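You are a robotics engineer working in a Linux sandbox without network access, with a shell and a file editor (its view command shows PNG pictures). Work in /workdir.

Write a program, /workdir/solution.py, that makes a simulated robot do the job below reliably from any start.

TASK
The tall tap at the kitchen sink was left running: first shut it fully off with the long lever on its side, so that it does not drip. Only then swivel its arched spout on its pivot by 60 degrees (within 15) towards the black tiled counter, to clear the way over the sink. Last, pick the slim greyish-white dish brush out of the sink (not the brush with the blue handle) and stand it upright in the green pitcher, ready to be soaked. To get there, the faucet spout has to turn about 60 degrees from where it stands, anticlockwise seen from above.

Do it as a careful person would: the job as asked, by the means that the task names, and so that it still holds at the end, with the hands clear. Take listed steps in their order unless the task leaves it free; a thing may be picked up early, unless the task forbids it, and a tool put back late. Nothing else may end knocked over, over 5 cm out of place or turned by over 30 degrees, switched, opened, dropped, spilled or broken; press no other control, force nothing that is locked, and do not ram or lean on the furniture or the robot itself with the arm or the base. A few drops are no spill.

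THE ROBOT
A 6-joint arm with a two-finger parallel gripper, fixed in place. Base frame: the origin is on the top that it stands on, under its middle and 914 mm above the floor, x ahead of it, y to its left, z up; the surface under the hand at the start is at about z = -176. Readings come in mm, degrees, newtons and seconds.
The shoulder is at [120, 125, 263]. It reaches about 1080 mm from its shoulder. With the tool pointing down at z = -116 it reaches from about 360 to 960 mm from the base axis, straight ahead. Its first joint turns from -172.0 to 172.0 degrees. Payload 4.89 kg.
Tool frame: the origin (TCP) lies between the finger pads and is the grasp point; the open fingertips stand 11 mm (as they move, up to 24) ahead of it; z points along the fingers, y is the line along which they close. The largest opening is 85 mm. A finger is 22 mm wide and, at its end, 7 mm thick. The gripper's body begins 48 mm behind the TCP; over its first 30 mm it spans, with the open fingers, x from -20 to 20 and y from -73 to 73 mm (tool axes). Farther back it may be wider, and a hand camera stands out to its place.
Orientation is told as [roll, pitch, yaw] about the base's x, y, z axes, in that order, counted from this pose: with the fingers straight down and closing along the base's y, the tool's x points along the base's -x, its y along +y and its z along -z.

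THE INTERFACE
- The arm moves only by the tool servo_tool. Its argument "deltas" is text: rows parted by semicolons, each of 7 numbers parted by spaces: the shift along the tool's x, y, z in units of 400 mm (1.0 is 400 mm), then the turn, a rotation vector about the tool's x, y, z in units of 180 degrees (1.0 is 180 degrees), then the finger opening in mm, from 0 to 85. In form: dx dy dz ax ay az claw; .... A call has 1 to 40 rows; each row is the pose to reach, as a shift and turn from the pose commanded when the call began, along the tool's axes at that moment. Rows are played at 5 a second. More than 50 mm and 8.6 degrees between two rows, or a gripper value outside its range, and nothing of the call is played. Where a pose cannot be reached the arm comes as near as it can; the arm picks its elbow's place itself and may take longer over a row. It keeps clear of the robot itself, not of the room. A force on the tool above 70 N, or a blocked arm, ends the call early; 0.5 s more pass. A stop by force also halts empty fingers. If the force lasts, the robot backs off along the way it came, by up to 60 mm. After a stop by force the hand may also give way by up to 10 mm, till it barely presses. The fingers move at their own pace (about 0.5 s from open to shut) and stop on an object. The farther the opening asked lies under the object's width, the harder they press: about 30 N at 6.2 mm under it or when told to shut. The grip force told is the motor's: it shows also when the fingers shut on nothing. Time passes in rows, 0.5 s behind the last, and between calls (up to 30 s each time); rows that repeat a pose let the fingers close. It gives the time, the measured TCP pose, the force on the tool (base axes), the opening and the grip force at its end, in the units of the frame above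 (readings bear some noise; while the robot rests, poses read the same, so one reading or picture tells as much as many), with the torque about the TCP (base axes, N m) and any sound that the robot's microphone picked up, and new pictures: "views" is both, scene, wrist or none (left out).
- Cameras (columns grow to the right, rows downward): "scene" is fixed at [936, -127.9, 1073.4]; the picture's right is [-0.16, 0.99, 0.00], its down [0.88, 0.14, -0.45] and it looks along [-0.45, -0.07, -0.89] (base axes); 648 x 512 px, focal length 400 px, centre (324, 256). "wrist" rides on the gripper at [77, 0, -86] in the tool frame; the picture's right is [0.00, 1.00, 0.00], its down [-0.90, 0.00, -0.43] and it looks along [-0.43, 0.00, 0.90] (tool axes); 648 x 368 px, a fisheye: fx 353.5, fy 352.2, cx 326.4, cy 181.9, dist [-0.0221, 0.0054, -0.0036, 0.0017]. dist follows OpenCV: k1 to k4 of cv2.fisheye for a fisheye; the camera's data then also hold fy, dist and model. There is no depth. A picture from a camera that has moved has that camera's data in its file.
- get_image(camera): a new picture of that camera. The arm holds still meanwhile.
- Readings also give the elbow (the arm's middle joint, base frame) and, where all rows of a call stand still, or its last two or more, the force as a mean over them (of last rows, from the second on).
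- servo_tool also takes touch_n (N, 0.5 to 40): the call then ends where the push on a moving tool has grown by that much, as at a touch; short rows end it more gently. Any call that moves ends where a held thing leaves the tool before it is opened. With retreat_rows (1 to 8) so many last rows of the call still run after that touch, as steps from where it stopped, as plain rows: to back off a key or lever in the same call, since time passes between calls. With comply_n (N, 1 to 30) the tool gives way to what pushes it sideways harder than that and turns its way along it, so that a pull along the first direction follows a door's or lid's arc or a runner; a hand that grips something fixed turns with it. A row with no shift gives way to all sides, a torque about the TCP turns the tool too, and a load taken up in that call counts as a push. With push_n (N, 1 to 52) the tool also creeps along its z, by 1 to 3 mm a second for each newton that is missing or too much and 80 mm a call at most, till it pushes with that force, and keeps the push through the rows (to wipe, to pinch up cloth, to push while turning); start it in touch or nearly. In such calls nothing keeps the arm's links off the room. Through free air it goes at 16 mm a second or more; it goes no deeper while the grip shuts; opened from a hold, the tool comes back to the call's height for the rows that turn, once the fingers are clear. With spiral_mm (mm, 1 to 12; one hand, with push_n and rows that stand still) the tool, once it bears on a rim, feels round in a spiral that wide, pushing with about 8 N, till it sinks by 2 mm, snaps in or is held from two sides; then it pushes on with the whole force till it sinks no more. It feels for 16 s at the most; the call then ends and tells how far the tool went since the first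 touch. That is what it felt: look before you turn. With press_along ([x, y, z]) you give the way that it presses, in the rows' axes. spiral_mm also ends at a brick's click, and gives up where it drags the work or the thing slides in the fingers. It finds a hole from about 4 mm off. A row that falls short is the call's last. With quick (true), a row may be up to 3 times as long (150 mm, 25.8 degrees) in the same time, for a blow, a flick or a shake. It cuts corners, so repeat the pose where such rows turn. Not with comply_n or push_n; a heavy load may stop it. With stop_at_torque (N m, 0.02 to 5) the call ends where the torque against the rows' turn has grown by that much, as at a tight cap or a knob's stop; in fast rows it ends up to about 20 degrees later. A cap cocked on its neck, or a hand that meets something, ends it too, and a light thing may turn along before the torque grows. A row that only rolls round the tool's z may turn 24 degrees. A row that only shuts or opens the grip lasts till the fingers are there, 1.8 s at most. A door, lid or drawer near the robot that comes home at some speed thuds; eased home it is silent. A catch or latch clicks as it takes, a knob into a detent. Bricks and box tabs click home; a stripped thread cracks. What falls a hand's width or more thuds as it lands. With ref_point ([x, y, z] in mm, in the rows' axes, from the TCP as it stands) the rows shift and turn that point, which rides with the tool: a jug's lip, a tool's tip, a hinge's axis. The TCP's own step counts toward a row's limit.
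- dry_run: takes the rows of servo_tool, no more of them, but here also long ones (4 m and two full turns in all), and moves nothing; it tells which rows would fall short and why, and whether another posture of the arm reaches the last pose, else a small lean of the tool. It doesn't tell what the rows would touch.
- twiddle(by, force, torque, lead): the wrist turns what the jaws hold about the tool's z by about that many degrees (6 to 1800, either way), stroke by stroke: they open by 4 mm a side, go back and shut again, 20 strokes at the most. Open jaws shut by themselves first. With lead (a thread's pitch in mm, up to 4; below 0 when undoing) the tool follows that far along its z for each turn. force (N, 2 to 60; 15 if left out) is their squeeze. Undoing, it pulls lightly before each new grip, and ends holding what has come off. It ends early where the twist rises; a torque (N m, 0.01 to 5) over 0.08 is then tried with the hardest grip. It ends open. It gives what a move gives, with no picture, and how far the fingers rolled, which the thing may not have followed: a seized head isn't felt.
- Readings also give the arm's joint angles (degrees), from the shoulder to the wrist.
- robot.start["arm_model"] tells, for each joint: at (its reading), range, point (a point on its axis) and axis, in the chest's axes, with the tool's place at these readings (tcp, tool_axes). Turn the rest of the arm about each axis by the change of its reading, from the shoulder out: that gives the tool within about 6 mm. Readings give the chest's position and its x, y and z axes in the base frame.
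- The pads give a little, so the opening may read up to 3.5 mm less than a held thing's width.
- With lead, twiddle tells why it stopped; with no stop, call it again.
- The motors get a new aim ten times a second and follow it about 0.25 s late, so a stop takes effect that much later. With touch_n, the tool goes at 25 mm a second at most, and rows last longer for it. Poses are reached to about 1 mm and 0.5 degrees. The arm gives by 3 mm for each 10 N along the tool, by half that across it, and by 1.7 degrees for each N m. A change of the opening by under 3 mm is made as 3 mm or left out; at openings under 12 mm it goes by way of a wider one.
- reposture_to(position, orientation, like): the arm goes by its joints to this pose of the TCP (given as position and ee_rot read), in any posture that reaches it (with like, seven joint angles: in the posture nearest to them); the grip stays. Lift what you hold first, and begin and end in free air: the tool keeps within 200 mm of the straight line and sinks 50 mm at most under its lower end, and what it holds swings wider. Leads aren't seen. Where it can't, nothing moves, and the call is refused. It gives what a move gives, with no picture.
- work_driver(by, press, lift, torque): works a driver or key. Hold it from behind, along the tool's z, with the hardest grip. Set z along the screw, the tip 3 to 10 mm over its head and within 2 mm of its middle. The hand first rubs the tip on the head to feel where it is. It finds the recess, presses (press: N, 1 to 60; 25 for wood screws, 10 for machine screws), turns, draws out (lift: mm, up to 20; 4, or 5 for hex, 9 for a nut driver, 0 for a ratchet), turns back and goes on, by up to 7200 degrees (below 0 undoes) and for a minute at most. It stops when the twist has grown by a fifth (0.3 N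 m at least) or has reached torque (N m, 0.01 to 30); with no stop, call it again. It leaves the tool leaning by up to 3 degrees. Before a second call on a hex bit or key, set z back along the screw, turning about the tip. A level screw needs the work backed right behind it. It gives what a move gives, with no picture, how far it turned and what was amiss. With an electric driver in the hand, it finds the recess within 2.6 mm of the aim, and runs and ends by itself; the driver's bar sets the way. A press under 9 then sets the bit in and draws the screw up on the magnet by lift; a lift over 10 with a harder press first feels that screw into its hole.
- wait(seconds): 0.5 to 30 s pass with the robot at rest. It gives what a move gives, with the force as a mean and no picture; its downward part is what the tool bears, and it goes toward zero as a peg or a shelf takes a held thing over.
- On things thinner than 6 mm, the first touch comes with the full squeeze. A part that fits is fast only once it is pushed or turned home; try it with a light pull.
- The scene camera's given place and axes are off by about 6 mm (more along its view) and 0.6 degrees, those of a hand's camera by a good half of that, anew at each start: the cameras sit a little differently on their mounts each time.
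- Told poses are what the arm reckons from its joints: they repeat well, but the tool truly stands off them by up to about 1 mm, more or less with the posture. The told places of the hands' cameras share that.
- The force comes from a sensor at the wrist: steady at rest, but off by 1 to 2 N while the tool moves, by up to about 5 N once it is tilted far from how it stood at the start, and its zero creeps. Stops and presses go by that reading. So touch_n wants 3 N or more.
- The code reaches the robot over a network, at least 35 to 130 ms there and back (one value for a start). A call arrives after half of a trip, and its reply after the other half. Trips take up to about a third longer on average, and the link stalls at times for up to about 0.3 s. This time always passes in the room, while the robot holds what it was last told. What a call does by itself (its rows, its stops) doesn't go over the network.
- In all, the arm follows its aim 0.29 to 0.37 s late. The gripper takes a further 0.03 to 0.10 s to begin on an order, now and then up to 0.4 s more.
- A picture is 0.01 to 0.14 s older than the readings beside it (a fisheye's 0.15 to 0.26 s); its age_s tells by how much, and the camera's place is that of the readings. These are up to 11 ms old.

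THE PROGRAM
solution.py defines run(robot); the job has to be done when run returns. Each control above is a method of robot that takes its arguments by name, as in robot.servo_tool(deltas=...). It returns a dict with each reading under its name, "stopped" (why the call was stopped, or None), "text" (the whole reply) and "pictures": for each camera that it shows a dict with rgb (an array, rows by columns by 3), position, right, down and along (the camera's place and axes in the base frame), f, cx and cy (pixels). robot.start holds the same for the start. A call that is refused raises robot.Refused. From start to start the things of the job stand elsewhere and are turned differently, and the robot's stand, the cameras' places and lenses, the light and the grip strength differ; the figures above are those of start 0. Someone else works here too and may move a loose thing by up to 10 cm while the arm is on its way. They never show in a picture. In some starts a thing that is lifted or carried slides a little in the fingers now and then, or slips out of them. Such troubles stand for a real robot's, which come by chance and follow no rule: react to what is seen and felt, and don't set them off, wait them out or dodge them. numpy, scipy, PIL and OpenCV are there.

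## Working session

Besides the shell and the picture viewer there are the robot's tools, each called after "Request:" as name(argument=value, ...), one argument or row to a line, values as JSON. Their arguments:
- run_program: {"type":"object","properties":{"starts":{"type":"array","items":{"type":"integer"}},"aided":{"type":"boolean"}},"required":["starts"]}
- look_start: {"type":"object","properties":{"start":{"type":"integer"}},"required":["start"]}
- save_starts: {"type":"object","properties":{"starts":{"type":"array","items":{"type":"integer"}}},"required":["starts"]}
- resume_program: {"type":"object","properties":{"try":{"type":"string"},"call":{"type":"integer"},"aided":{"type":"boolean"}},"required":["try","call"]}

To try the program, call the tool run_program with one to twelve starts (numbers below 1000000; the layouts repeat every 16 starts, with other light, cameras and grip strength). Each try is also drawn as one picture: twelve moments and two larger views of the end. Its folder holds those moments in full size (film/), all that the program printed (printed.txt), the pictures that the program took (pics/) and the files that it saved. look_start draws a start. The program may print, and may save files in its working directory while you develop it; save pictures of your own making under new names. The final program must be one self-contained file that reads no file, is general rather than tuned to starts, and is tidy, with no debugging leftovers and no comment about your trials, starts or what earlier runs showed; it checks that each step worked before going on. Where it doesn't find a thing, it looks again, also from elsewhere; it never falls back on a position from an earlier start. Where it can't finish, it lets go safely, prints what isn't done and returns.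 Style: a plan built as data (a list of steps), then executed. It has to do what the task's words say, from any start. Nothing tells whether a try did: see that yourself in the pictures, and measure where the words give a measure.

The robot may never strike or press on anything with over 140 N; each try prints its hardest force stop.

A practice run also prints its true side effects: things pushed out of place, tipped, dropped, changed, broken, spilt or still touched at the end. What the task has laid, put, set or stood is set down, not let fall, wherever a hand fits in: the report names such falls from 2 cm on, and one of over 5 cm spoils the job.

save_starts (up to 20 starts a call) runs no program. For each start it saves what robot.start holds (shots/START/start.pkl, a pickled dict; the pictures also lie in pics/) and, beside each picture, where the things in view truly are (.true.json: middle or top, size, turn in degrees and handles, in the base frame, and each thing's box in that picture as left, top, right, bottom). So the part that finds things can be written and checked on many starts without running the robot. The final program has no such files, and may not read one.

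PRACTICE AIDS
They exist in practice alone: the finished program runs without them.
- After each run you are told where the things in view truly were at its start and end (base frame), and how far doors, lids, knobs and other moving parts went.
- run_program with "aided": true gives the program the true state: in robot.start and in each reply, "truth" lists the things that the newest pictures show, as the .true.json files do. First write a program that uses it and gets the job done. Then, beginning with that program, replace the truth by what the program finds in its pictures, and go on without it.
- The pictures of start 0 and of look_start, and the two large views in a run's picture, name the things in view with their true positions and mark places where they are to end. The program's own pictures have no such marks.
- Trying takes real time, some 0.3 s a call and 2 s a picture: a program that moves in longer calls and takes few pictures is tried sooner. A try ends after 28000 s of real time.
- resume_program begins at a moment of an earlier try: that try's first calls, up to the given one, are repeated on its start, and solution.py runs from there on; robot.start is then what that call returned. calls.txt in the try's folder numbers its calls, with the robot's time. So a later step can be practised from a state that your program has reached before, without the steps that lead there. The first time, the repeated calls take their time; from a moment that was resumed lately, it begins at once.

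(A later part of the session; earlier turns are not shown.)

```bash
cd /workdir/dev; cat parts/70_brush.py
```

```text
# ---------------------------------------------------------------- steps with the brush

OVER_BASIN = [looking(eye, target, -Y) for eye, target in (
    ((60, 270, 520), (20, 255, -100)), ((170, 260, 420), (160, 260, -170)),
    ((-70, 300, 500), (-110, 260, -170)), ((40, 360, 480), (60, 250, -170)))]
BRUSH_OPENING, HOVER = 32.0, 225.0
# A grip is its distance from the tail, the fingers' tilt towards the head and their lean to the side.
# With a tilt past 90 degrees, the hand is turned round so that its camera is on the tail's side.
STANDING_GRIPS = [(distance, tilt, 0) for tilt in (15, 10, 5) for distance in (45, 60)]
SHIFTING_GRIPS = [(distance, turn + tilt, lean) for lean in (0, 12, -12) for tilt in (0, 15, -15, 28, -28)
                  for distance in (180, 150, 205, 115, 80, 45, 20) for turn in (0, 180)]
LAYING_PLACES = [((35, 300), 180), ((-90, 330), -115), ((290, 300), 180), ((200, 330), -110), ((-170, 330), -80)]


def gripped(distance, tilt):
    """The brush in the tool's frame when the fingertips have taken it off the floor."""
    direction = heading(0, -tilt)
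    return Brush((19.3 + 11 * abs(np.tan(np.radians(tilt)))) * Z - distance * direction, direction, np.zeros(3))


def holding(held, tip, direction, fingers):
    """The pose that brings the held brush's tip to that place, with the brush and the fingers pointing as given."""
    axes = tool_axes(direction, fingers) @ tool_axes(held.direction, Z).T
    return tip - axes @ held.tip, axes


def brush_grip(brush, distance, tilt, lean):
    return holding(gripped(distance, tilt), brush.at(BRUSH_LENGTH), brush.direction, spin(brush.direction, lean) @ -Z)


def column(pose):
    """Poses from the hovering height straight down to this one."""
    return through([shifted(pose, HOVER * Z), pose], 45)[::-1]


def still_held(rig):
    """Whether the fingers are still shut on something as thick as the rod; forgets the brush if not."""
    if not 7 < rig.reading["opening"] < 17:
        rig.held = None
    return rig.held is not None


def find_things(rig):
    if still_held(rig):
        lay_down(rig)
    rig.rise()
    rig.brush, rig.standing, views = None, False, []
    for lookout in OVER_BASIN:
        rig.travel(lookout, 85)
        views.append(rig.look())
        rig.brush = rig.brush or find_brush(rig.kitchen, views[-1])
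        rig.pitcher = find_pitcher(rig.kitchen, views[-2:])
        rig.standing = bool(rig.pitcher and not rig.brush and rod_stands_in(rig.kitchen, views[-1], rig.pitcher))
        if len(views) > 1 and things_are_found(rig):
            break


def things_are_found(rig):
    return bool(rig.pitcher and (rig.brush or rig.standing))


def touch_floor(rig, pose):
    """Lowers the hand to a pose at the basin's floor, and leaves it just short of touching."""
    early = rig.feel(shifted(pose, 10 * Z), step=5, force=5)
    touched = early or rig.feel(shifted(pose, -8 * Z), step=1.5, force=4)
    note('floor', early, touched, rig.pose[0] - pose[0])
    rig.move(shifted(rig.pose, 2.5 * Z) if touched else pose)
    return not early


def take(rig, distance, tilt, lean):
    """Takes the lying brush with that grip and lifts it out of the basin."""
    rig.travel(shifted(brush_grip(rig.brush, distance, tilt, lean), HOVER * Z), BRUSH_OPENING)
    for height in (80, 0):
        if distance < 100 and abs(tilt) < 90:
            rig.brush = refind_lying_brush(rig.kitchen, rig.look(), rig.brush)
        if rig.brush is None:
            raise Trouble("the brush no longer lies where it was seen")
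        grip = brush_grip(rig.brush, distance, tilt, lean)
        if rig.feel(shifted(grip, 80 * Z), step=5, force=5) or not height and not touch_floor(rig, grip):
            raise Trouble("the hand met something on its way to the brush")
    rig.held = gripped(distance, tilt)
    rig.held.aside = rig.brush.aside @ rig.pose[1]
    rig.set_opening(0)
    if not still_held(rig):
        rig.set_opening(BRUSH_OPENING)
        raise Trouble("the brush is not between the fingers")
    rig.move(shifted(rig.pose, 30 * Z), step=8)
    rig.rise()


def lay_down(rig):
    """Lays the held brush on a free part of the basin's floor and lets go."""
    places = [Brush.lying(np.r_[tail, 0], heading(azimuth)) for tail, azimuth in LAYING_PLACES]
    pose = rig.roomiest([holding(rig.held, place.tip, place.direction, -Z) for place in places], column, wanted=20)
    if pose is None:
        raise Trouble("there is no room to lay the brush down")
    rig.travel(shifted(pose, HOVER * Z))
    touch_floor(rig, pose)
    rig.held = None
    rig.set_opening(BRUSH_OPENING)
    rig.rise()


def pick_up_brush(rig):
    def choose(grips):
        return rig.roomiest(grips, lambda grip: column(brush_grip(rig.brush, *grip)), wanted=10, opening=BRUSH_OPENING)

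    grip = choose(STANDING_GRIPS)
    if grip:
        return take(rig, *grip)
    grip = choose(SHIFTING_GRIPS)
    if grip is None:
        raise Trouble("there is no room for the hand at the brush")
    take(rig, *grip)
    lay_down(rig)
    raise Trouble("the brush had to be shifted to make room for the hand at its tail")


def brush_is_held(rig):
    """Checks the grip by the opening and by a picture, which also tells how the brush now hangs."""
    if not still_held(rig):
        return False
    held = measure_held_brush(rig.kitchen, rig.look(), rig.pose, rig.held)
    rig.held = held or rig.held
    return still_held(rig) and held is not None


def refind_pitcher(rig):
    """Looks at the pitcher once more, past the side of the held brush."""
    for back, height, aside in ((280, 300, -20), (280, 300, 20), (190, 400, -24), (190, 400, 24), (370, 340, -20)):
        eye = np.array([rig.pitcher.centre[0] - back, 290, height])
        lookout = looking(eye, eye + spin(Z, aside) @ (rig.pitcher.centre + 70 * Z - eye), -X)
        if rig.clearance([lookout], over_basin=True) > 20:
            rig.travel(lookout)
            pitcher = find_pitcher(rig.kitchen, [rig.look()])
            if pitcher:
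                return pitcher
    raise Trouble("the pitcher is not seen")


def way_into_pitcher(rig):
    """Poses with the brush's head over the pitcher, within its mouth and on its floor."""
    def way(option):
        azimuth, slant = option
        ahead, centre = heading(azimuth), rig.pitcher.centre
        tips = (centre + 55 * Z, centre - 50 * Z, centre + PITCHER_FLOOR * Z - 1.6 * slant * ahead)
        return [holding(rig.held, tip, heading(azimuth, 90 + slant), ahead) for tip in tips]

    options = [(azimuth, slant) for slant in (8, 12, 16) for azimuth in (-15, 0, -30, 15, -45, 30, -60, 45, -75)]
    option = rig.roomiest(options, lambda option: through(way(option), 40)[::-1], wanted=25, loaded=False)
    if option is None:
        raise Trouble("there is no room for the hand over the pitcher")
    return way(option)


def lower_brush(rig):
    if not still_held(rig):
        raise Trouble("the brush has slipped out of the fingers")
    rig.pitcher = refind_pitcher(rig)
    rig.travel(way_into_pitcher(rig)[0])
    if not brush_is_held(rig):
        raise Trouble("the brush is not seen between the fingers")
    over, within, seated = way_into_pitcher(rig)
    rig.travel(over)
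    if not rig.feel(within, shifted(seated, 12 * Z), step=5, force=4):
        rig.feel(shifted(seated, -12 * Z), step=1.5, force=3)


def brush_is_seated(rig):
    """Whether the head was felt to land on the pitcher's floor, which lies higher than the basin's."""
    if not (rig.reading["stopped"] and still_held(rig)):
        return False
    offset = rig.held.carried_by(rig.pose).tip - rig.pitcher.centre - PITCHER_FLOOR * Z
    note('seated', offset)
    if np.hypot(*offset[:2]) > 40 or not -6 < offset[2] < 45:
        return False
    # An early landing is right if the rod has slid down between the pads, and wrong if the pitcher has moved.
    return mouth_is_at(rig.kitchen, rig.look(), rig.pitcher) or offset[2] < 6


def let_go(rig):
    rig.held = None
    rig.set_opening(45)
    rig.move(backed(rig.pose, 70), step=10)
    rig.move(shifted(rig.pose, 150 * Z))


def brush_stands(rig):
    for offset in ((-130, 0, 380), (-200, 60, 360)):
        rig.travel(looking(rig.pitcher.centre + offset, rig.pitcher.centre, -Y), 85)
        view = rig.look()
        pitcher = find_pitcher(rig.kitchen, [view])
        if pitcher and rod_stands_in(rig.kitchen, view, pitcher):
            return True
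    return False
```

```bash
cd /workdir/dev; cat parts/30_views.py
```

```text
# ---------------------------------------------------------------- pictures

class View:
    """One picture with its camera, and a mask of what the robot itself does not hide."""

    def __init__(self, name, picture, tool, robot_spheres):
        self.name, self.lens, self.tool = name, picture, tool
        self.origin = tool[0] + tool[1] @ CAMERA_IN_TOOL if name == "wrist" else np.array(picture["position"])
        self.axes = unit([picture["right"], picture["down"], picture["along"]]).T
        self.rgb = np.asarray(picture["rgb"], np.float32)
        red, green, blue = np.moveaxis(self.rgb, 2, 0)
        self.colour = np.dstack([(red + green + blue) / 3, red - blue, 2 * green - red - blue])
        self.free = np.zeros(red.shape, np.uint8)
        self.free[3:-3, 3:-3] = 1
        local = (robot_spheres[:, :3] - self.origin) @ self.axes
        for centre, radius in zip(local, robot_spheres[:, 3]):
            distance = np.linalg.norm(centre)
            if centre[2] > max(radius, 0.4 * distance):
                size = picture["f"] * (radius + 4) / (distance if name == "wrist" else centre[2])
                cv2.circle(self.free, np.int32(self.pixels(centre)), int(size) + 4, 0, -1)

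    def pixels(self, local):
        """Pixel places of points given in the camera's axes."""
        lens = self.lens
        x, y, z = np.moveaxis(local, -1, 0)
        if lens.get("model") == "fisheye":
            radius = np.hypot(x, y) + 1e-9
            angle = np.minimum(np.arctan2(radius, z), 1.4)
            scale = angle * np.polyval([*lens["dist"][::-1], 1.0], angle ** 2) / radius
        else:
            scale = 1 / np.maximum(z, 1.0)
        return np.stack([lens["cx"] + lens["f"] * x * scale,
                         lens["cy"] + lens.get("fy", lens["f"]) * y * scale], axis=-1)


def sample(image, pixels, border=cv2.BORDER_REPLICATE):
    """Values of an image at pixel places of any shape."""
    flat = np.clip(pixels.reshape(-1, 2), -1e4, 1e4).astype(np.float32)
    padded = np.vstack([flat, np.zeros((-len(flat) % 1024, 2), np.float32)]).reshape(-1, 1024, 2)
    values = cv2.remap(image, padded, None, cv2.INTER_LINEAR, borderMode=border)
    return values.reshape(-1, *image.shape[2:])[:len(flat)].reshape(pixels.shape[:-1] + image.shape[2:])


def flat_grid(x_from, x_to, y_from, y_to, step, z):
    """Points of a level plane, as rows along y and columns along x."""
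    xs, ys = np.meshgrid(np.arange(x_from, x_to, step), np.arange(y_from, y_to, step))
    return np.dstack([xs, ys, np.full(xs.shape, float(z))])


def tube_outline(knots, eye, step):
    """Points, tangents and outward normals of a tube's two edges as seen from the eye."""
    points, tangents, normals = [], [], []
    for a, b in zip(knots, knots[1:]):
        count = max(1, round(np.linalg.norm((b - a)[:3]) / step))
        middle = a + np.outer((np.arange(count) + 0.5) / count, b - a)
        side = unit(np.cross((b - a)[:3], middle[:, :3] - eye))
        for normal in (side, -side):
            points.append(middle[:, :3] + normal * middle[:, 3:])
            tangents.append(unit((b - a)[:3] + normal * (b - a)[3]))
            normals.append(normal)
    return np.vstack(points), np.vstack(tangents), np.vstack(normals)


def straight_outline(start, end, outward, step=25.0):
    """Points, tangents and outward normals of a straight edge."""
    start, end = np.array(start, float), np.array(end, float)
    points = np.linspace(start, end, int(np.linalg.norm(end - start) / step) + 1)
    return points, np.tile(unit(end - start), (len(points), 1)), np.tile(outward, (len(points), 1))


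def sink_edges():
    """The sink's straight edges, each with the change of colour expected across it."""
    x0, x1, _, y1 = RIM
    bx0, bx1, by0, by1 = BASIN
    warmer, either = (0.0, 1.0, 0.0), None
    return [
        (straight_outline((x0 + 15, y1, RIM_Z), (x1 - 15, y1, RIM_Z), Y), warmer),
        (straight_outline((x0, 40, RIM_Z), (x0, y1 - 15, RIM_Z), -X), warmer),
        (straight_outline((x1, 60, RIM_Z), (x1, y1 - 15, RIM_Z), X), warmer),
        (straight_outline((TILES_X, -40, 0), (TILES_X, COUNTER_Y - 20, 0), X), (0.5, 0.8, 0.0)),
        (straight_outline((bx0 + 50, by1, RIM_Z), (bx1 - 50, by1, RIM_Z), Y), either),
        (straight_outline((bx0 + 50, by0, RIM_Z), (bx1 - 50, by0, RIM_Z), -Y), either),
        (straight_outline((bx0, by0 + 50, RIM_Z), (bx0, by1 - 50, RIM_Z), -X), either),
        (straight_outline((bx1, by0 + 50, RIM_Z), (bx1, by1 - 50, RIM_Z), X), either),
    ]


def hand_camera_shift(views):
    """How far the hand camera sits from its told place, from the pads of the wide open fingers."""
    edges = []
    for side in (-1, 1):
        inner, steel, outer = side * 42.6, side * 43.9, side * 50.0
        edges += [straight_outline((11, steel, -23), (11, steel, 8), side * Y, 3),
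                  straight_outline((11, steel + side, -26.5), (11, outer - side, -26.5), Z, 1),
                  straight_outline((11, steel + side, 9.3), (11, outer - side, 9.3), Z, 1),
                  straight_outline((-11, inner, -22), (-11, inner, 6), -X, 3),
                  straight_outline((-6, inner, 11), (6, inner, 11), Z, 3)]
    points, _, normals = (np.vstack(part) for part in zip(*edges))
    shift = np.zeros(3)
    for reach, count in ((11, 23), (1.5, 13)):
        steps = np.linspace(-reach, reach, count)
        shifts = shift + np.stack(np.meshgrid(steps, steps, 1.6 * steps), axis=-1).reshape(-1, 1, 3)
        score = 0
        for view in views:
            tcp, axes = view.tool
            bright, dark = (sample(view.colour[..., 0].copy(), view.pixels(
                ((points + gap * normals) @ axes.T + tcp - view.origin) @ view.axes - shifts))
                for gap in (0.04 * reach + 0.35, -0.04 * reach - 0.35))
            score = score + np.tanh(np.abs(np.log((bright + 10) / (dark + 10))) * 2).mean(axis=1)
        shift = shifts[np.argmax(score), 0]
    return shift


class Kitchen:
    """Where the sink stands, how its tap is set and how the cameras sit on their mounts.

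    All of it is one vector, fitted to the edges seen in the pictures taken so far.
    """

    SINK, ANGLE = slice(0, 4), {"lever": 4, "spout": 5}
    MOUNT = {"wrist": slice(6, 12), "scene": slice(12, 18)}
    SPREAD = np.array([50, 50, 3, 5, 10, 10] + [0.5, 0.5, 1] + [0.35] * 3 + [6, 6, 10] + [0.6] * 3)
    PADS = np.array([0.0, 35.0, 100.0])      # the hand camera's tilt is counted about the pads

    def __init__(self, x=0.0, y=0.0, yaw=0.0, hand_shift=(0.0, 0.0, 0.0)):
        self.state = np.r_[x, y, 0.0, yaw, 45.0, 0.0, hand_shift, np.zeros(9)]
        self.prior = self.state.copy()

    lever = property(lambda self: self.state[self.ANGLE["lever"]])
    spout = property(lambda self: self.state[self.ANGLE["spout"]])

    def frame(self, state=None):
        """Origin and axes of the sink's frame in the robot's base frame."""
        sink = (self.state if state is None else state)[self.SINK]
        return sink[:3], spin(Z, sink[3])

    def camera(self, view, state=None):
        """True place and axes of a view's camera in the sink's frame."""
        state = self.state if state is None else state
        origin, axes = self.frame(state)
        error = state[self.MOUNT[view.name]]
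        tilt = spin(error[3:], 1.0)
        shift = error[:3] + (self.PADS - tilt @ self.PADS if view.name == "wrist" else 0.0)
        return axes.T @ (view.origin + view.axes @ shift - origin), axes.T @ view.axes @ tilt

    def project(self, view, points, state=None):
        eye, axes = self.camera(view, state)
        return view.pixels((points - eye) @ axes)

    def seen(self, view, points, image=None):
        """What a view shows at these points, and whether it shows them at all."""
        pixels = self.project(view, points)
        free = sample(view.free, pixels, cv2.BORDER_CONSTANT) > 0
        return sample(view.colour if image is None else image, pixels), free

    def edge_strength(self, view, outline, change, reach):
        """Edge strength across each point of an outline, every half pixel within the reach."""
        points, tangents, normals = outline
        pixels = self.project(view, points)
        along = unit(self.project(view, points + tangents) - pixels)
        across = along[:, ::-1] * [1, -1]
        across *= np.sign(np.sum(across * (self.project(view, points + normals) - pixels), 1))[:, None]
        offsets = np.arange(-reach - 1, reach + 1.25, 0.5)
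        spots = (pixels[:, None, None] + across[:, None, None] * offsets[:, None, None]
                 + along[:, None, None] * np.arange(-3, 4, 1.5)[:, None])
        profile = sample(view.colour, spots).mean(axis=2)
        slope = profile[:, 4:] - profile[:, :-4]
        strength = (np.linalg.norm(slope * [0.6, 1.0, 1.2], axis=2) if change is None
                    else np.maximum(slope @ change, 0))
        free = sample(view.free, spots[:, [0, -1], 2], cv2.BORDER_CONSTANT).all(axis=1)
        return strength * free[:, None], offsets[2:-2], pixels, across, free

    def outlines(self, view, state, parts):
        """The named parts' outlines in a view, each with its change of colour."""
        eye = self.camera(view, state)[0]
        found = sink_edges() if "sink" in parts else []
        if "lever" in parts:
            found = found + [(tube_outline(lever_knots(state[self.ANGLE["lever"]])[1:], eye, 8.0), None)]
        if "spout" in parts:
            found = found + [(tube_outline(spout_knots(state[self.ANGLE["spout"]]), eye, 16.0), None)]
        return found

    def match(self, view, parts, reach):
        """The nearest strong edge for each outline point: pixel, direction and weight."""
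        rows = []
        for outline, change in self.outlines(view, self.state, parts):
            strength, offsets, pixels, across, free = self.edge_strength(view, outline, change, reach)
            best = np.argmax(strength * np.exp(-0.7 * (offsets / reach) ** 2), axis=1)
            near = np.abs(offsets - offsets[best][:, None]) <= 1.0
            peak = (strength * near) ** 3
            offset = peak @ offsets / (peak.sum(axis=1) + 1e-6)
            weight = np.clip((strength[np.arange(len(best)), best] - 5) / 20, 0, 1)
            rows.append(np.c_[pixels + across * offset[:, None], across, weight, free])
        return np.vstack(rows)

    def misfit(self, view, parts, matches, state):
        points = np.vstack([outline[0] for outline, _ in self.outlines(view, state, parts)])
        return np.sum((self.project(view, points, state) - matches[:, :2]) * matches[:, 2:4], axis=1)

    def fit(self, shown, reaches):
        """Fits the state to (view, parts) pairs; gives the share of the edges that agree."""
        for reach in reaches:
            matches = [self.match(view, parts, reach) for view, parts in shown]
            weight, free = np.vstack(matches)[:, 4:].T

            def misfits(state):
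                return np.concatenate([self.misfit(view, parts, m, state)
                                       for (view, parts), m in zip(shown, matches)])

            error = misfits(self.state)
            slopes = np.stack([(misfits(self.state + step) - error) * 100
                               for step in np.diag(self.SPREAD) / 100], axis=1)
            drift, change = (self.state - self.prior) / self.SPREAD, np.zeros(len(self.SPREAD))
            for scale in np.geomspace(reach / 2, max(0.7, reach / 6), 6):
                trust = 0.1 * weight / (1 + ((error + slopes @ change) / scale) ** 2) ** 2
                change = -np.linalg.solve(slopes.T * trust @ slopes + np.eye(len(change)),
                                          slopes.T * trust @ error + drift)
            self.state = self.state + change * self.SPREAD
        return np.sum(weight * (np.abs(error + slopes @ change) < 1.2)) / (free.sum() + 10)

    def measure_angle(self, view, part, angles):
        """The angle at which the lever's or the spout's outline fits a view best, and how clearly."""
        scores = []
        for angle in angles:
            state = self.state.copy()
            state[self.ANGLE[part]] = angle
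            (outline, _), = self.outlines(view, state, [part])
            strength, _, _, _, free = self.edge_strength(view, outline, None, 0.5)
            scores.append(np.tanh(strength.mean(axis=1) / 25).sum() / (free.sum() + 10))
        return angles[np.argmax(scores)], np.max(scores) - np.median(scores)


def search_sink(views):
    """The likeliest rough places (x, y, yaw) of grey steel framed by wood, with black tiles at one end."""
    step, size, half = 10.0, 1800, 700
    grid = flat_grid(-size, size, -size, size, step, RIM_Z)
    plain = Kitchen()
    wood, black, count = np.zeros((3, *grid.shape[:2]), np.float32)
    for view in views:
        colour, free = plain.seen(view, grid)
        warmth = colour[..., 1] / (colour[..., 0] + 25)
        wood += free * np.clip((warmth - 0.42) / 0.25, -1, 1)
        black += free * np.clip((60 - colour[..., 0]) / 25, -1, 1)
        count += free
    maps = np.dstack([wood, black]) / np.maximum(count, 1)[..., None]

    around, found = flat_grid(-half, half + 1, -half, half + 1, step, 0), []
    for yaw in range(-180, 180, 3):
        x, y, _ = np.moveaxis(around @ spin(Z, yaw), 2, 0)

        def inside(x0, x1, y0, y1):
            return ((x > x0) & (x < x1) & (y > y0) & (y < y1)).astype(np.float32)

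        steel = inside(*RIM)
        frame = inside(TILES_X, RIM[1] + 50, RIM[2] - 50, COUNTER_Y) - steel
        border = steel - inside(RIM[0] + 50, RIM[1] - 50, RIM[2] + 50, RIM[3] - 50)
        tiles = inside(TILES_X - 90, TILES_X, RIM[2], COUNTER_Y - 40)
        steel, frame, border, tiles = (part / part.sum() for part in (steel, frame, border, tiles))
        pattern = np.dstack([frame - (border + steel) / 2, (tiles - frame) / 3])
        _, score, _, (column, row) = cv2.minMaxLoc(cv2.matchTemplate(maps, pattern, cv2.TM_CCORR))
        found.append((score, column * step - size + half, row * step - size + half, yaw))
    return [place for _, *place in sorted(found, reverse=True)[:5]]


def locate_sink(views):
    """The kitchen fitted to these views, and the share of the sink's edges that they confirm."""
    shift, fits = hand_camera_shift([view for view in views if view.name == "wrist"]), []
    for place in search_sink(views):
        kitchen = Kitchen(*place, shift)
        fits.append((kitchen.fit([(view, ["sink"]) for view in views], (14, 10, 6, 4, 3)), kitchen))
    share, kitchen = max(fits, key=lambda fit: fit[0])
    return kitchen, share
```

```bash
cd /workdir/dev; cat parts/35_things.py; cat logwrap.py; cat sim.py; cat dv.py lib.py
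```

```text
# ---------------------------------------------------------------- the pitcher and the brush

class Pitcher:
    """The green pitcher: where its axis stands, and spheres round it and its handle."""

    def __init__(self, centre, handle_turns):
        self.centre = np.array([*centre[:2], 0.0])
        rim = [(*((PITCHER_RIM - 7) * heading(a) + (PITCHER_TOP - 8) * Z), 9) for a in range(0, 360, 12)]
        handles = [placed(balls(PITCHER_HANDLE, 10), spin(Z, turn), 0.0) for turn in handle_turns]
        self.spheres = placed(np.vstack([rim, balls(PITCHER_BODY), *handles]), np.eye(3), self.centre)


def greenness(view):
    """From -1 to 1: how much greener each pixel is than steel or wood."""
    red, green, blue = np.moveaxis(cv2.GaussianBlur(view.rgb, (0, 0), 1.0), 2, 0)
    return np.clip(((green - np.maximum(red, blue)) / (green + 12) - 0.06) / 0.05, -1, 1)


def find_pitcher(kitchen, views):
    """The pitcher in the basin, found by its round green rim, or None if these views do not show it."""
    greens, ring = [greenness(view) for view in views], np.array([heading(a) for a in range(0, 360, 8)])
    centres = flat_grid(BASIN[0] + 50, BASIN[1] - 50, BASIN[2] + 50, BASIN[3] - 50, 4.0, PITCHER_TOP)
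    for gap in (4.0, 2.2):
        centres, edges, count = centres.reshape(-1, 1, 3), 0.0, 0.0
        for view, green in zip(views, greens):
            (inside, free), (outside, _) = (kitchen.seen(view, centres + (PITCHER_RIM + side) * ring)
                                            for side in (-gap, gap))
            change = np.linalg.norm((inside - outside) * [0.6, 1.0, 1.2], axis=2)
            on_pitcher = kitchen.seen(view, centres + (PITCHER_RIM - 5) * ring, green)[0] > 0
            edges = edges + np.sum(np.tanh(change / 25) * on_pitcher * free, axis=1)
            count = count + free.sum(axis=1)
        score = edges / np.maximum(count, 0.75 * len(ring))
        centre = centres[np.argmax(score), 0] * [1, 1, 0]
        centres = centre + flat_grid(-6, 6.1, -6, 6.1, 1.0, PITCHER_TOP)
    note('pitcher %.2f' % score.max(), centre)
    if score.max() < 0.5:
        return None

    turns = np.arange(0, 360, 6)
    handles = np.array([placed(balls(PITCHER_HANDLE, 6), spin(Z, turn), centre)[:, :3] for turn in turns])
    likely = np.ones(len(turns))
    for view, green in zip(views, greens):
        values, free = kitchen.seen(view, handles, cv2.dilate(green, np.ones((5, 5))))
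        likely = np.minimum(likely, np.where(free, values, 1.0).mean(axis=1))
    return Pitcher(centre, turns[likely > likely.max() - 0.3])


class Brush:
    """The brush as the line from the tail of its rod to the end of its head, which sits a little aside."""

    def __init__(self, tail, direction, aside):
        self.tail, self.direction, self.aside = np.asarray(tail, float), unit(direction), aside

    @classmethod
    def lying(cls, tail, direction, aside=np.zeros(3)):
        """The brush on the basin's floor, from its place and direction as seen from above."""
        tip = tail + BRUSH_LENGTH * direction
        tail, tip = (np.r_[end[:2], floor_height(end) + lift] for end, lift in ((tail, ROD_RADIUS), (tip, 12)))
        return cls(tail, tip - tail, aside)

    def seen_from(self, pose):
        """The same brush in the frame of this pose."""
        position, axes = pose
        return Brush((self.tail - position) @ axes, self.direction @ axes, self.aside @ axes)

    def carried_by(self, pose):
        """The brush, so far given in the frame of this pose, in the frame that the pose is given in."""
        position, axes = pose
        return Brush(position + axes @ self.tail, axes @ self.direction, axes @ self.aside)

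    def at(self, distance):
        return self.tail + distance * self.direction

    @property
    def tip(self):
        return self.at(BRUSH_LENGTH) + self.aside

    @property
    def spheres(self):
        neck = BRUSH_LENGTH - HEAD_LENGTH
        return np.vstack([balls([(*self.at(3), 6), (*self.at(neck), 6)], 10),
                          balls([(*self.at(neck + 10) + self.aside, 15), (*self.tip - 12 * self.direction, 15)], 10)])


def shade(view):
    """The picture's brightness and tints in a form that does not depend on the light's strength."""
    colour = cv2.GaussianBlur(view.colour, (0, 0), 0.6)
    level = colour[..., :1] + 20
    return np.dstack([np.log(level), colour[..., 1:] / level * np.float32([0.5, 1.0])])


def find_brush(kitchen, view):
    """The brush lying in the basin, or None if this view does not show it clearly.

    The view is redrawn as a map of the floor, which is searched at all turns for a long pair
    of edges with a box at one end.
    """
    step, margin = 1.5, 30
    grid = flat_grid(BASIN[0] - margin, BASIN[1] + margin, BASIN[2] - margin, BASIN[3] + margin, step, -171)
    floor, free = kitchen.seen(view, grid, shade(view)[..., ::2].copy())
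    dx, dy = (cv2.Sobel(floor, -1, *order) * np.float32(free / 8)[..., None] for order in ((1, 0), (0, 1)))
    height, width = grid.shape[:2]
    neck, offsets, found = BRUSH_LENGTH - HEAD_LENGTH, (-HEAD_OFFSET, 0, HEAD_OFFSET), []

    def mean(image, long, wide):
        return cv2.blur(image, (round(long / step) | 1, round(wide / step) | 1))

    def at(image, along, across):
        return np.roll(image, (-round(across / step), -round(along / step)), axis=(0, 1))

    for angle in np.arange(0, 180, 1.5):
        cos, sin, _ = np.float32(heading(angle))
        size = np.int32([abs(cos) * width + sin * height, sin * width + abs(cos) * height])
        to_grid = np.array([[cos, -sin], [sin, cos]])
        to_grid = np.c_[to_grid, np.array([width, height]) / 2 - to_grid @ size / 2]
        sides, ends = (cv2.warpAffine(np.tanh(cv2.magnitude(*cv2.split(slope)) / 0.035), to_grid, tuple(size),
                                      flags=cv2.INTER_LINEAR | cv2.WARP_INVERSE_MAP)
                       for slope in (cos * dy - sin * dx, cos * dx + sin * dy))
        pair = np.minimum(at(sides, 0, ROD_RADIUS), at(sides, 0, -ROD_RADIUS))
        rod = mean(pair - 0.25 * (at(sides, 0, 13) + at(sides, 0, -13)) - 0.7 * mean(ends, 1, 6), neck - 8, 1)
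        long_side, short_side = mean(sides, HEAD_LENGTH - 8, 3), mean(ends, 3, HEAD_WIDTH - 6)
        box = ((at(long_side, 0, HEAD_WIDTH / 2) + at(long_side, 0, -HEAD_WIDTH / 2)
                + at(short_side, HEAD_LENGTH / 2, 0) + at(short_side, -HEAD_LENGTH / 2, 0)) / 4
               - mean(sides + ends, HEAD_LENGTH - 14, HEAD_WIDTH - 14))
        boxes = np.array([at(box, 0, offset) for offset in offsets])
        box, cut_off, goes_on = boxes.max(axis=0), mean(ends, 3, 7), mean(pair, 30, 1)
        for sign in (1, -1):
            head = at(box, sign * BRUSH_LENGTH / 2, 0)
            score = (np.minimum(rod, head) + 0.4 * (rod + head) + 0.2 * at(cut_off, -sign * neck / 2, 0)
                     - 0.25 * at(goes_on, -sign * (neck / 2 + 22), 0))
            _, top, _, (column, row) = cv2.minMaxLoc(score)
            middle = grid[0, 0] + np.r_[to_grid @ [column, row, 1] * step, 0]
            offset = offsets[np.argmax(boxes[:, row, (column + round(sign * BRUSH_LENGTH / 2 / step)) % size[0]])]
            brush = Brush.lying(middle - sign * neck / 2 * heading(angle), sign * heading(angle),
                                offset * heading(angle + 90))
            if in_basin(brush.tail) and in_basin(brush.tip):
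                found.append((top, brush))
    score, brush = max(found, key=lambda item: item[0], default=(0.0, None))
    if brush: note('brush %.2f' % score, brush.tail, brush.direction * 100, 'next %.2f' % max([s for s, b in found if np.linalg.norm(b.tail - brush.tail) > 40], default=0))
    return brush if score > 0.62 else None


def rod_edges(kitchen, view, middles, directions):
    """The contrast at both edges of a rod that runs through these points."""
    side = unit(np.cross(directions, middles - kitchen.camera(view)[0]))
    sides = np.stack([side, -side], axis=-2)
    pixels, further = (kitchen.project(view, middles[..., None, :] + (ROD_RADIUS + more) * sides) for more in (0, 1))
    image, across = shade(view), unit(further - pixels)
    return np.linalg.norm(sample(image, pixels + across) - sample(image, pixels - across), axis=-1)


def clearest_rod(kitchen, view, points, directions, stations):
    """Which of these lines is the rod's, and how clearly (0 to 1).

    Each line is given by a point and a direction; the stations are distances from that point.
    """
    edges = rod_edges(kitchen, view, points[:, None] + stations[:, None] * directions[:, None], directions[:, None])
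    best = np.argmax(np.mean(edges / (edges.max(axis=0) + 0.05), axis=(1, 2)))
    return best, np.tanh(np.median(edges[best], axis=0) / 0.1).mean()


def combinations(*ranges):
    """All combinations of these values, as one column for each range."""
    return [grid.reshape(-1, 1) for grid in np.meshgrid(*ranges)]


def refind_lying_brush(kitchen, view, brush):
    """The brush from a close view of its tail half, or None if it no longer lies where it lay."""
    across = unit(np.cross(Z, brush.direction))
    offsets, turns = combinations(np.arange(-8, 8.1, 0.25), np.radians(np.arange(-4, 4.1, 0.25)))
    points, directions = brush.at(70) + offsets * across, unit(brush.direction + turns * across)
    best, clarity = clearest_rod(kitchen, view, points, directions, np.arange(-50, 51, 4))
    brush = Brush(points[best] - 70 * directions[best], directions[best], brush.aside)
    distances = np.arange(-30, 30.1, 0.5)
    edges = np.tanh(rod_edges(kitchen, view, brush.at(distances[:, None]), brush.direction) / 0.1).mean(axis=1)
    begins = np.convolve(edges, np.repeat([1, -1], 30) / 30, "valid")
    note('lying %.2f %.2f' % (clarity, begins.max()), offsets[best], np.degrees(turns[best]), distances[30 + np.argmax(begins)])
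    if clarity < 0.75 or begins.max() < 0.35:
        return None
    return Brush(brush.at(distances[30 + np.argmax(begins)]), brush.direction, brush.aside)


def measure_held_brush(kitchen, view, pose, held):
    """The held brush in the tool's frame; the rod's width tells how far it has swung between the pads."""
    position, axes = pose
    length = -held.tail[0] / held.direction[0]
    offsets, swings, skews = combinations(np.arange(-1.5, 1.6, 0.25), np.radians(np.arange(-15, 60, 1.0)),
                                          np.arange(-0.03, 0.031, 0.005))
    points, directions = held.at(length) * Z + offsets * Y, unit(np.cos(swings) * X + np.sin(swings) * Z + skews * Y)
    best, clarity = clearest_rod(kitchen, view, position + points @ axes.T, directions @ axes.T, np.arange(24, 86, 3))
    note('held %.2f' % clarity, np.degrees(swings[best]), offsets[best], skews[best] * 100)
    return Brush(points[best] - length * directions[best], directions[best], held.aside) if clarity > 0.85 else None


def mouth_is_at(kitchen, view, pitcher):
    """Whether a view from just above the rim shows the pitcher's mouth where it is expected."""
    ring = [pitcher.centre + 44 * heading(a) - depth * Z for a in range(0, 360, 5) for depth in (3, 12)]
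    green, free = kitchen.seen(view, np.array(ring), greenness(view))
    note('mouth %.2f' % (np.sum(free & (green > -0.9)) / max(free.sum(), 10)), free.sum())
    return np.sum(free & (green > -0.9)) > 0.7 * max(free.sum(), 10)


def rod_stands_in(kitchen, view, pitcher):
    """Whether a view from above shows the white rod within the pitcher's dark mouth."""
    disc = flat_grid(-PITCHER_RIM, PITCHER_RIM, -PITCHER_RIM, PITCHER_RIM, 1.0, PITCHER_TOP).reshape(-1, 3)
    radius = np.hypot(*disc[:, :2].T)
    colour, free = kitchen.seen(view, pitcher.centre + disc)
    rim = np.median(colour[(radius > PITCHER_RIM - 7) & (radius < PITCHER_RIM - 2), 0])
    white = free & (colour[:, 0] > 1.3 * rim) & (colour[:, 2] < 0.15 * colour[:, 0])
    note('stands %.3f' % white[radius < PITCHER_RIM - 9].mean())
    return white[radius < PITCHER_RIM - 9].mean() > 0.015




# ---- development wrapper
class _Log:
    def __init__(s, r):
        s._r = r; s.start = r.start; s.Refused = r.Refused; s.log = [('start', {}, s._lite(r.start))]
    def _lite(s, o):
        o = dict(o); o['pictures'] = {n: {**p, 'rgb': cv2.imencode('.png', np.ascontiguousarray(p['rgb']))[1]} for n, p in (o.get('pictures') or {}).items()}
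        return o
    def __getattr__(s, n):
        def f(**kw):
            o = getattr(s._r, n)(**kw); s.log.append((n, kw, s._lite(o)))
            odd = [l for l in o['text'].split('\n') if not l.startswith(('t:', 'position', 'ee_rot', 'wrist_f', 'mean f', 'moment', 'opening', 'gripper_f', 'joint', 'elbow', 'chest')) and 'changed by as much' not in l]
            if n != 'get_image' and odd: print('!!', odd)
            return o
        return f
_run, _lines, _w = run, [], []
def print(*a, **k): _lines.append(f'{len(_w[0].log) - 1:3d} ' + ' '.join(str(x) for x in a))
def run(robot):
    import pickle
    np.set_printoptions(suppress=True, precision=1, linewidth=200)
    _w.append(_Log(robot))
    try: _run(_w[0])
    finally: pickle.dump(_w[0].log, open('log.pkl', 'wb')); open('notes.txt', 'w').write('\n'.join(_lines) + '\n')
# kinematic dry run of the program with canned perception
from dv import *
class Kin:
    class Refused(Exception): pass
    def __init__(s,st,quiet=False):
        s.start=lib.start(st);s.arm=Arm(s.start);s.r=dict(s.start);s.t=0;s.quiet=quiet
        s.pose=np.array(s.r['position'],float),Rotation.from_euler('xyz',s.r['ee_rot'],degrees=True).as_matrix()@DOWN
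    def servo_tool(s,deltas,**kw):
        rows=np.array([[float(x) for x in r.split()] for r in deltas.split(';')]);p,R=s.pose;prev=s.pose;stopped=None
        if kw.get('touch_n')==3: rows=rows[:len(rows)//2];stopped='touch'
        for r in rows:
            cur=p+R@r[:3]*400,R@spin(r[3:6],180)
            assert np.linalg.norm(cur[0]-prev[0])<50 and np.linalg.norm(turn_between(prev[1],cur[1]))<8.6,(cur[0]-prev[0],turn_between(prev[1],cur[1]))
            prev=cur
        s.pose=cur;q=s.arm.inverse(*cur);s.t+=len(rows)/5+.5
        s.r=dict(s.r,position=cur[0],ee_rot=Rotation.from_matrix(cur[1]@DOWN).as_euler('xyz',degrees=True),opening=max(rows[-1,6],12 if cur[0][2]<250 or s.r['opening']==12 else 26),stopped=stopped,t=s.t);s.r['joint angles']=np.insert(q,2,0)
        if not s.quiet: print('   ->',len(rows),cur[0],q)
        return s.r
    def wait(s,seconds):s.t+=seconds;return s.r
    def get_image(s,camera):return s.start
def canned(st,brushes,pc,handle=200):
    fr=lib.frame(st);brushes=list(brushes)
    sol.locate_sink=lambda V:(Kitchen(fr[0],fr[1],np.degrees(fr[2])),1)
    Kitchen.fit=lambda *a:1;Kitchen.measure_angle=lambda s,v,part,a:({'lever':0,'spout':58}[part],1)
    def fb(*a):
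        t,az=brushes.pop(0) if len(brushes)>1 else brushes[0];return Brush.lying(np.r_[t,0.],heading(az),8*heading(az-90))
    sol.find_brush=fb;sol.find_pitcher=lambda *a:Pitcher(pc,[handle])
    sol.refind_lying_brush=lambda k,v,b:b;sol.measure_held_brush=lambda k,v,p,h:h;sol.mouth_is_at=sol.rod_stands_in=lambda *a:True
if __name__=='__main__':
    st=int(sys.argv[1]);canned(st,[((89,335),-90)],[float(x) for x in sys.argv[2:4]] or (259,309))
    r=Kin(st);t=time.time();sol.run(r);print(r.t,time.time()-t)
import lib,time,sys,re,ast,glob,pickle
from sol import *
import sol
np.set_printoptions(suppress=True,precision=1,linewidth=200)
def mkviews(d,arm):
    q=np.array(d['joint angles'])[Arm.MOVING]
    R=Rotation.from_euler('xyz',d['ee_rot'],degrees=True).as_matrix()@DOWN
    H=placed(hand_spheres(d['opening']),R,np.array(d['position']))
    S=np.vstack([*arm.links(q),H,STAND])
    return {n:View(n,p,(np.array(d['position']),R),S) for n,p in d['pictures'].items()}
def overlay(k,v,parts=('sink','lever','spout'),scale=1,extra=()):
    im=cv2.resize((v.rgb*(.6+.4*v.free[...,None])).astype(np.uint8),None,fx=scale,fy=scale,interpolation=cv2.INTER_CUBIC)
    P=[o[0] for o,_ in k.outlines(v,k.state,parts)]+list(extra)
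    for p in P:
        for uv in k.project(v,p): cv2.circle(im,np.int32(((uv+.5)*scale-.5)*16),16,(0,255,255),-1,cv2.LINE_AA,4)
    return im
def readlog(run):
    L=pickle.load(open(glob.glob(f'/workdir/runs/{run:03d}_*/log.pkl')[0] if isinstance(run,int) else f'/workdir/runs/{run}/log.pkl','rb'))
    for _,_,o in L:
        for p in o['pictures'].values(): p['rgb']=cv2.imdecode(p['rgb'],cv2.IMREAD_UNCHANGED)
    return L
class Fake:
    def __init__(s,start): s.start=start
def logviews(L):
    rig=Rig(Fake(L[0][2]));out=[]
    for i,(n,kw,o) in enumerate(L):
        if 'position' in o and n!='get_image': rig.reading=o
        for c,p in o['pictures'].items():
            v=rig.view(c,p);v.call=i;out.append(v)
    return rig,out
def gaps(S,obs):
    d=np.maximum(BLOCKS[:,0]-S[:,None,:3],S[:,None,:3]-BLOCKS[:,1])
    b=(np.linalg.norm(np.maximum(d,0),axis=2)+np.minimum(d.max(2),0)-S[:,3:]).min(0)
    o={f'blk{i}':x for i,x in enumerate(b)}
    for n,O in obs.items(): o[n]=(np.linalg.norm(S[:,None,:3]-O[None,:,:3],axis=2)-S[:,3:]-O[:,3]).min()
    return o
def runviews(r):
    L=readlog(r);rig,V=logviews(L);st=int(r.split('start')[1].split('_')[0])
    k,g=locate_sink(V[:4]);k.fit([(v,['sink','spout']) for v in V[:5]],(6,4,3,2));rig.kitchen=k;k.state[4:6]=0,57
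    return rig,k,V
def cached(r):
    L=readlog(r);rig,V=logviews(L);rig.kitchen.state=pickle.load(open('states.pkl','rb'))[r];return rig,rig.kitchen,V,L
OLD=list(pickle.load(open('/workdir/dev/states.pkl','rb')))
import numpy as np, cv2, pickle, json, glob, os
from PIL import Image
def project(cam,P):
    P=np.asarray(P,float); d=P-np.asarray(cam['position'],float)
    x,y,z=d@np.asarray(cam['right']),d@np.asarray(cam['down']),d@np.asarray(cam['along'])
    if cam.get('model')=='fisheye':
        r=np.hypot(x,y)+1e-9; t=np.arctan2(r,z); k=cam['dist']; t2=t*t
        s=t*(1+t2*(k[0]+t2*(k[1]+t2*(k[2]+t2*k[3]))))/r
        return np.stack([cam['cx']+cam['f']*s*x,cam['cy']+cam['fy']*s*y],-1)
    z=np.maximum(z,1e-3)
    return np.stack([cam['cx']+cam['f']*x/z,cam['cy']+cam['f']*y/z],-1)
def ray(cam,uv):
    uv=np.asarray(uv,float)
    x=(uv[...,0]-cam['cx'])/cam['f']; y=(uv[...,1]-cam['cy'])/cam.get('fy',cam['f'])
    if cam.get('model')=='fisheye':
        r=np.hypot(x,y)+1e-9;k=cam['dist'];t=r.copy()
        for _ in range(8):
            t2=t*t;t=r/(1+t2*(k[0]+t2*(k[1]+t2*(k[2]+t2*k[3]))))
        x,y,z=x/r*np.sin(t),y/r*np.sin(t),np.cos(t)
    else: z=np.ones_like(x)
    d=x[...,None]*np.asarray(cam['right'])+y[...,None]*np.asarray(cam['down'])+z[...,None]*np.asarray(cam['along'])
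    return d/np.linalg.norm(d,axis=-1,keepdims=True)
def tri(obs):
    A=np.zeros((3,3));b=np.zeros(3)
    for cam,uv in obs:
        d=ray(cam,uv);M=np.eye(3)-np.outer(d,d);A+=M;b+=M@np.asarray(cam['position'])
    p=np.linalg.solve(A,b)
    return p,[np.round(project(c,p)-uv,1) for c,uv in obs]
def start(s): return pickle.load(open(f'/workdir/shots/{s}/start.pkl','rb'))
def truth(s):
    seen={}
    for c in ['scene','wrist']:
        for t in json.load(open(f'/workdir/shots/{s}/pics/000_{c}.true.json'))['things']: seen[t['name']]=t
    return seen
def frame(s):
    t=truth(s);a=t['faucet lever']['axis'];p=t['faucet spout']['pivot']
    return p[0],p[1],np.arctan2(a[1],a[0])
def Rz(a): return np.array([[np.cos(a),-np.sin(a),0],[np.sin(a),np.cos(a),0],[0,0,1]])
def toK(cam,fr):
    R=Rz(fr[2]);c=dict(cam)
    c['position']=R.T@(np.asarray(cam['position'])-[fr[0],fr[1],0])
    for k in('right','down','along'): c[k]=R.T@np.asarray(cam[k])
    return c
def ortho(cam,z,u0,u1,v0,v1,res=1.0):
    U,V=np.meshgrid(np.arange(u0,u1,res),np.arange(v1,v0,-res))
    uv=project(cam,np.stack([U,V,np.full_like(U,z)],-1)).astype(np.float32)
    return cv2.remap(cam['rgb'],uv[...,0],uv[...,1],cv2.INTER_CUBIC)
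def grid(im,u0,u1,v0,v1,res=1.0,step=50):
    im=im.copy()
    for u in range(int(np.ceil(u0/step))*step,int(u1),step):
        x=int((u-u0)/res);cv2.line(im,(x,0),(x,8),(255,255,0));cv2.putText(im,str(u),(x-10,20),0,.35,(255,255,0))
        for v in range(int(np.ceil(v0/step))*step,int(v1),step): cv2.circle(im,(x,int((v1-v)/res)),1,(0,255,255),-1)
    for v in range(int(np.ceil(v0/step))*step,int(v1),step):
        y=int((v1-v)/res);cv2.line(im,(0,y),(8,y),(255,255,0));cv2.putText(im,str(v),(10,y+4),0,.35,(255,255,0))
    return im
def save(im,name): Image.fromarray(np.ascontiguousarray(im).astype(np.uint8)).save('/workdir/pics/'+name+'.png')
def load(png):
    c=json.load(open(png[:-4]+'.json'));c={k:(np.array(v) if isinstance(v,list) else v) for k,v in c.items()}
    c['rgb']=np.array(Image.open(png).convert('RGB'));return c
def mosaic(ims,n,scale=1):
    h=max(i.shape[0] for i in ims);w=max(i.shape[1] for i in ims)
    o=np.zeros((h*((len(ims)+n-1)//n),w*n,3),np.uint8)
    for k,i in enumerate(ims): o[k//n*h:k//n*h+i.shape[0],k%n*w:k%n*w+i.shape[1]]=i
    return o if scale==1 else cv2.resize(o,None,fx=scale,fy=scale,interpolation=cv2.INTER_AREA if scale<1 else cv2.INTER_CUBIC)
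ALL=sorted(int(os.path.basename(p)) for p in glob.glob('/workdir/shots/*'))
def plane(cam,o,a,b,B,res=1.0,step=50):
    u0,u1,v0,v1=B
    U,V=np.meshgrid(np.arange(u0,u1,res),np.arange(v1,v0,-res))
    uv=project(cam,np.asarray(o,float)+U[...,None]*np.asarray(a,float)+V[...,None]*np.asarray(b,float)).astype(np.float32)
    im=cv2.remap(cam['rgb'],uv[...,0],uv[...,1],cv2.INTER_CUBIC)
    return grid(im,*B,res,step) if step else im
```

```bash
cd /workdir; ls runs; ls runs/011_start19; sed -n 55,75p runs/011_start19/calls.txt; cat runs/011_start19/printed.txt | tail -30; cat runs/011_start21/notes.txt
```

```text
003_start5
004_start0
005_start0
006_start0
007_start0
007_start5
008_start0
009_start1
009_start2
009_start3
009_start4
009_start6
009_start7
009_start8
009_start9
010_start10
010_start11
010_start12
010_start13
010_start14
010_start15
010_start21
010_start22
011_start12
011_start19
011_start21
011_start22
calls.txt
film
film.png
log.pkl
notes.txt
pics
printed.txt
solution.py
55 118.4 s get_image
56 119.8 s servo_tool
57 128.7 s servo_tool
58 130.3 s servo_tool
59 132.8 s servo_tool
60 133.9 s wait
61 134.1 s get_image
62 135.9 s servo_tool
63 138.5 s servo_tool
64 140.9 s servo_tool
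65 142.1 s wait
66 143.3 s servo_tool
67 147.9 s servo_tool
68 149.1 s wait
69 149.2 s get_image
  0 first 0.88 [ 160.1 -707.6   -0.2  -45.    45.     0.     2.7    4.    -2.     0.1   -0.     0.1    0.8    2.    -5.4   -0.4    0.2    0.1]
  0 roomiest 94 
  5 roomiest 24 
  8 fit 0.82 [ 156.1 -706.6    0.5  -45.    44.5    0.     2.7    3.9   -2.     0.4   -0.1    0.1    0.6    0.3   -6.4   -0.3    0.2    0.1]
  8 done: find the sink and its tap
  8 roomiest 22 
  8 roomiest 14 
 16 roomiest 17 
 19 lever -0.5 0.29
 19 done: shut the tap with its lever
 19 roomiest 54 (30, 15)
 19 roomiest 23 
 25 roomiest 23 
 26 !! ['stops so far: 1', "stopped in row 22: the arm was blocked (arm near the robot's body); the commanded pose is now the measured one"]
 26 swivel the spout by 60 degrees: the hand did not get where it was sent (stopped in row 22: the arm was blocked (arm near the robot's body); the commanded pose is now the measured one)
 26 roomiest 54 (30, 15)
 26 roomiest 13 
 27 !! ['stops so far: 1']
 28 !! ['stops so far: 1']
 29 !! ['stops so far: 1']
 30 !! ['stops so far: 1']
 31 !! ['stops so far: 1']
 32 !! ['stops so far: 1']
 32 roomiest 22 
 33 !! ['stops so far: 2', "stopped in row 22: the arm was blocked (arm near the robot's body); the commanded pose is now the measured one"]
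 33 swivel the spout by 60 degrees: the hand did not get where it was sent (stopped in row 22: the arm was blocked (arm near the robot's body); the commanded pose is now the measured one)
 33 roomiest 54 (30, 15)
 33 roomiest 13 
 34 !! ['stops so far: 2']
 35 !! ['stops so far: 2']
 36 !! ['stops so far: 2']
 37 !! ['stops so far: 2']
 38 !! ['stops so far: 2']
 39 !! ['stops so far: 2']
 39 roomiest 22 
 40 !! ['stops so far: 3', "stopped in row 21: the arm was blocked (arm near the robot's body); the commanded pose is now the measured one"]
 40 swivel the spout by 60 degrees: the hand did not get where it was sent (stopped in row 21: the arm was blocked (arm near the robot's body); the commanded pose is now the measured one)
 40 roomiest 94 
 41 !! ['stops so far: 3']
 41 NOT DONE: swivel the spout by 60 degrees; find the brush and the pitcher; pick up the brush; set the brush down in the pitcher; leave the brush standing in the pitcher
```

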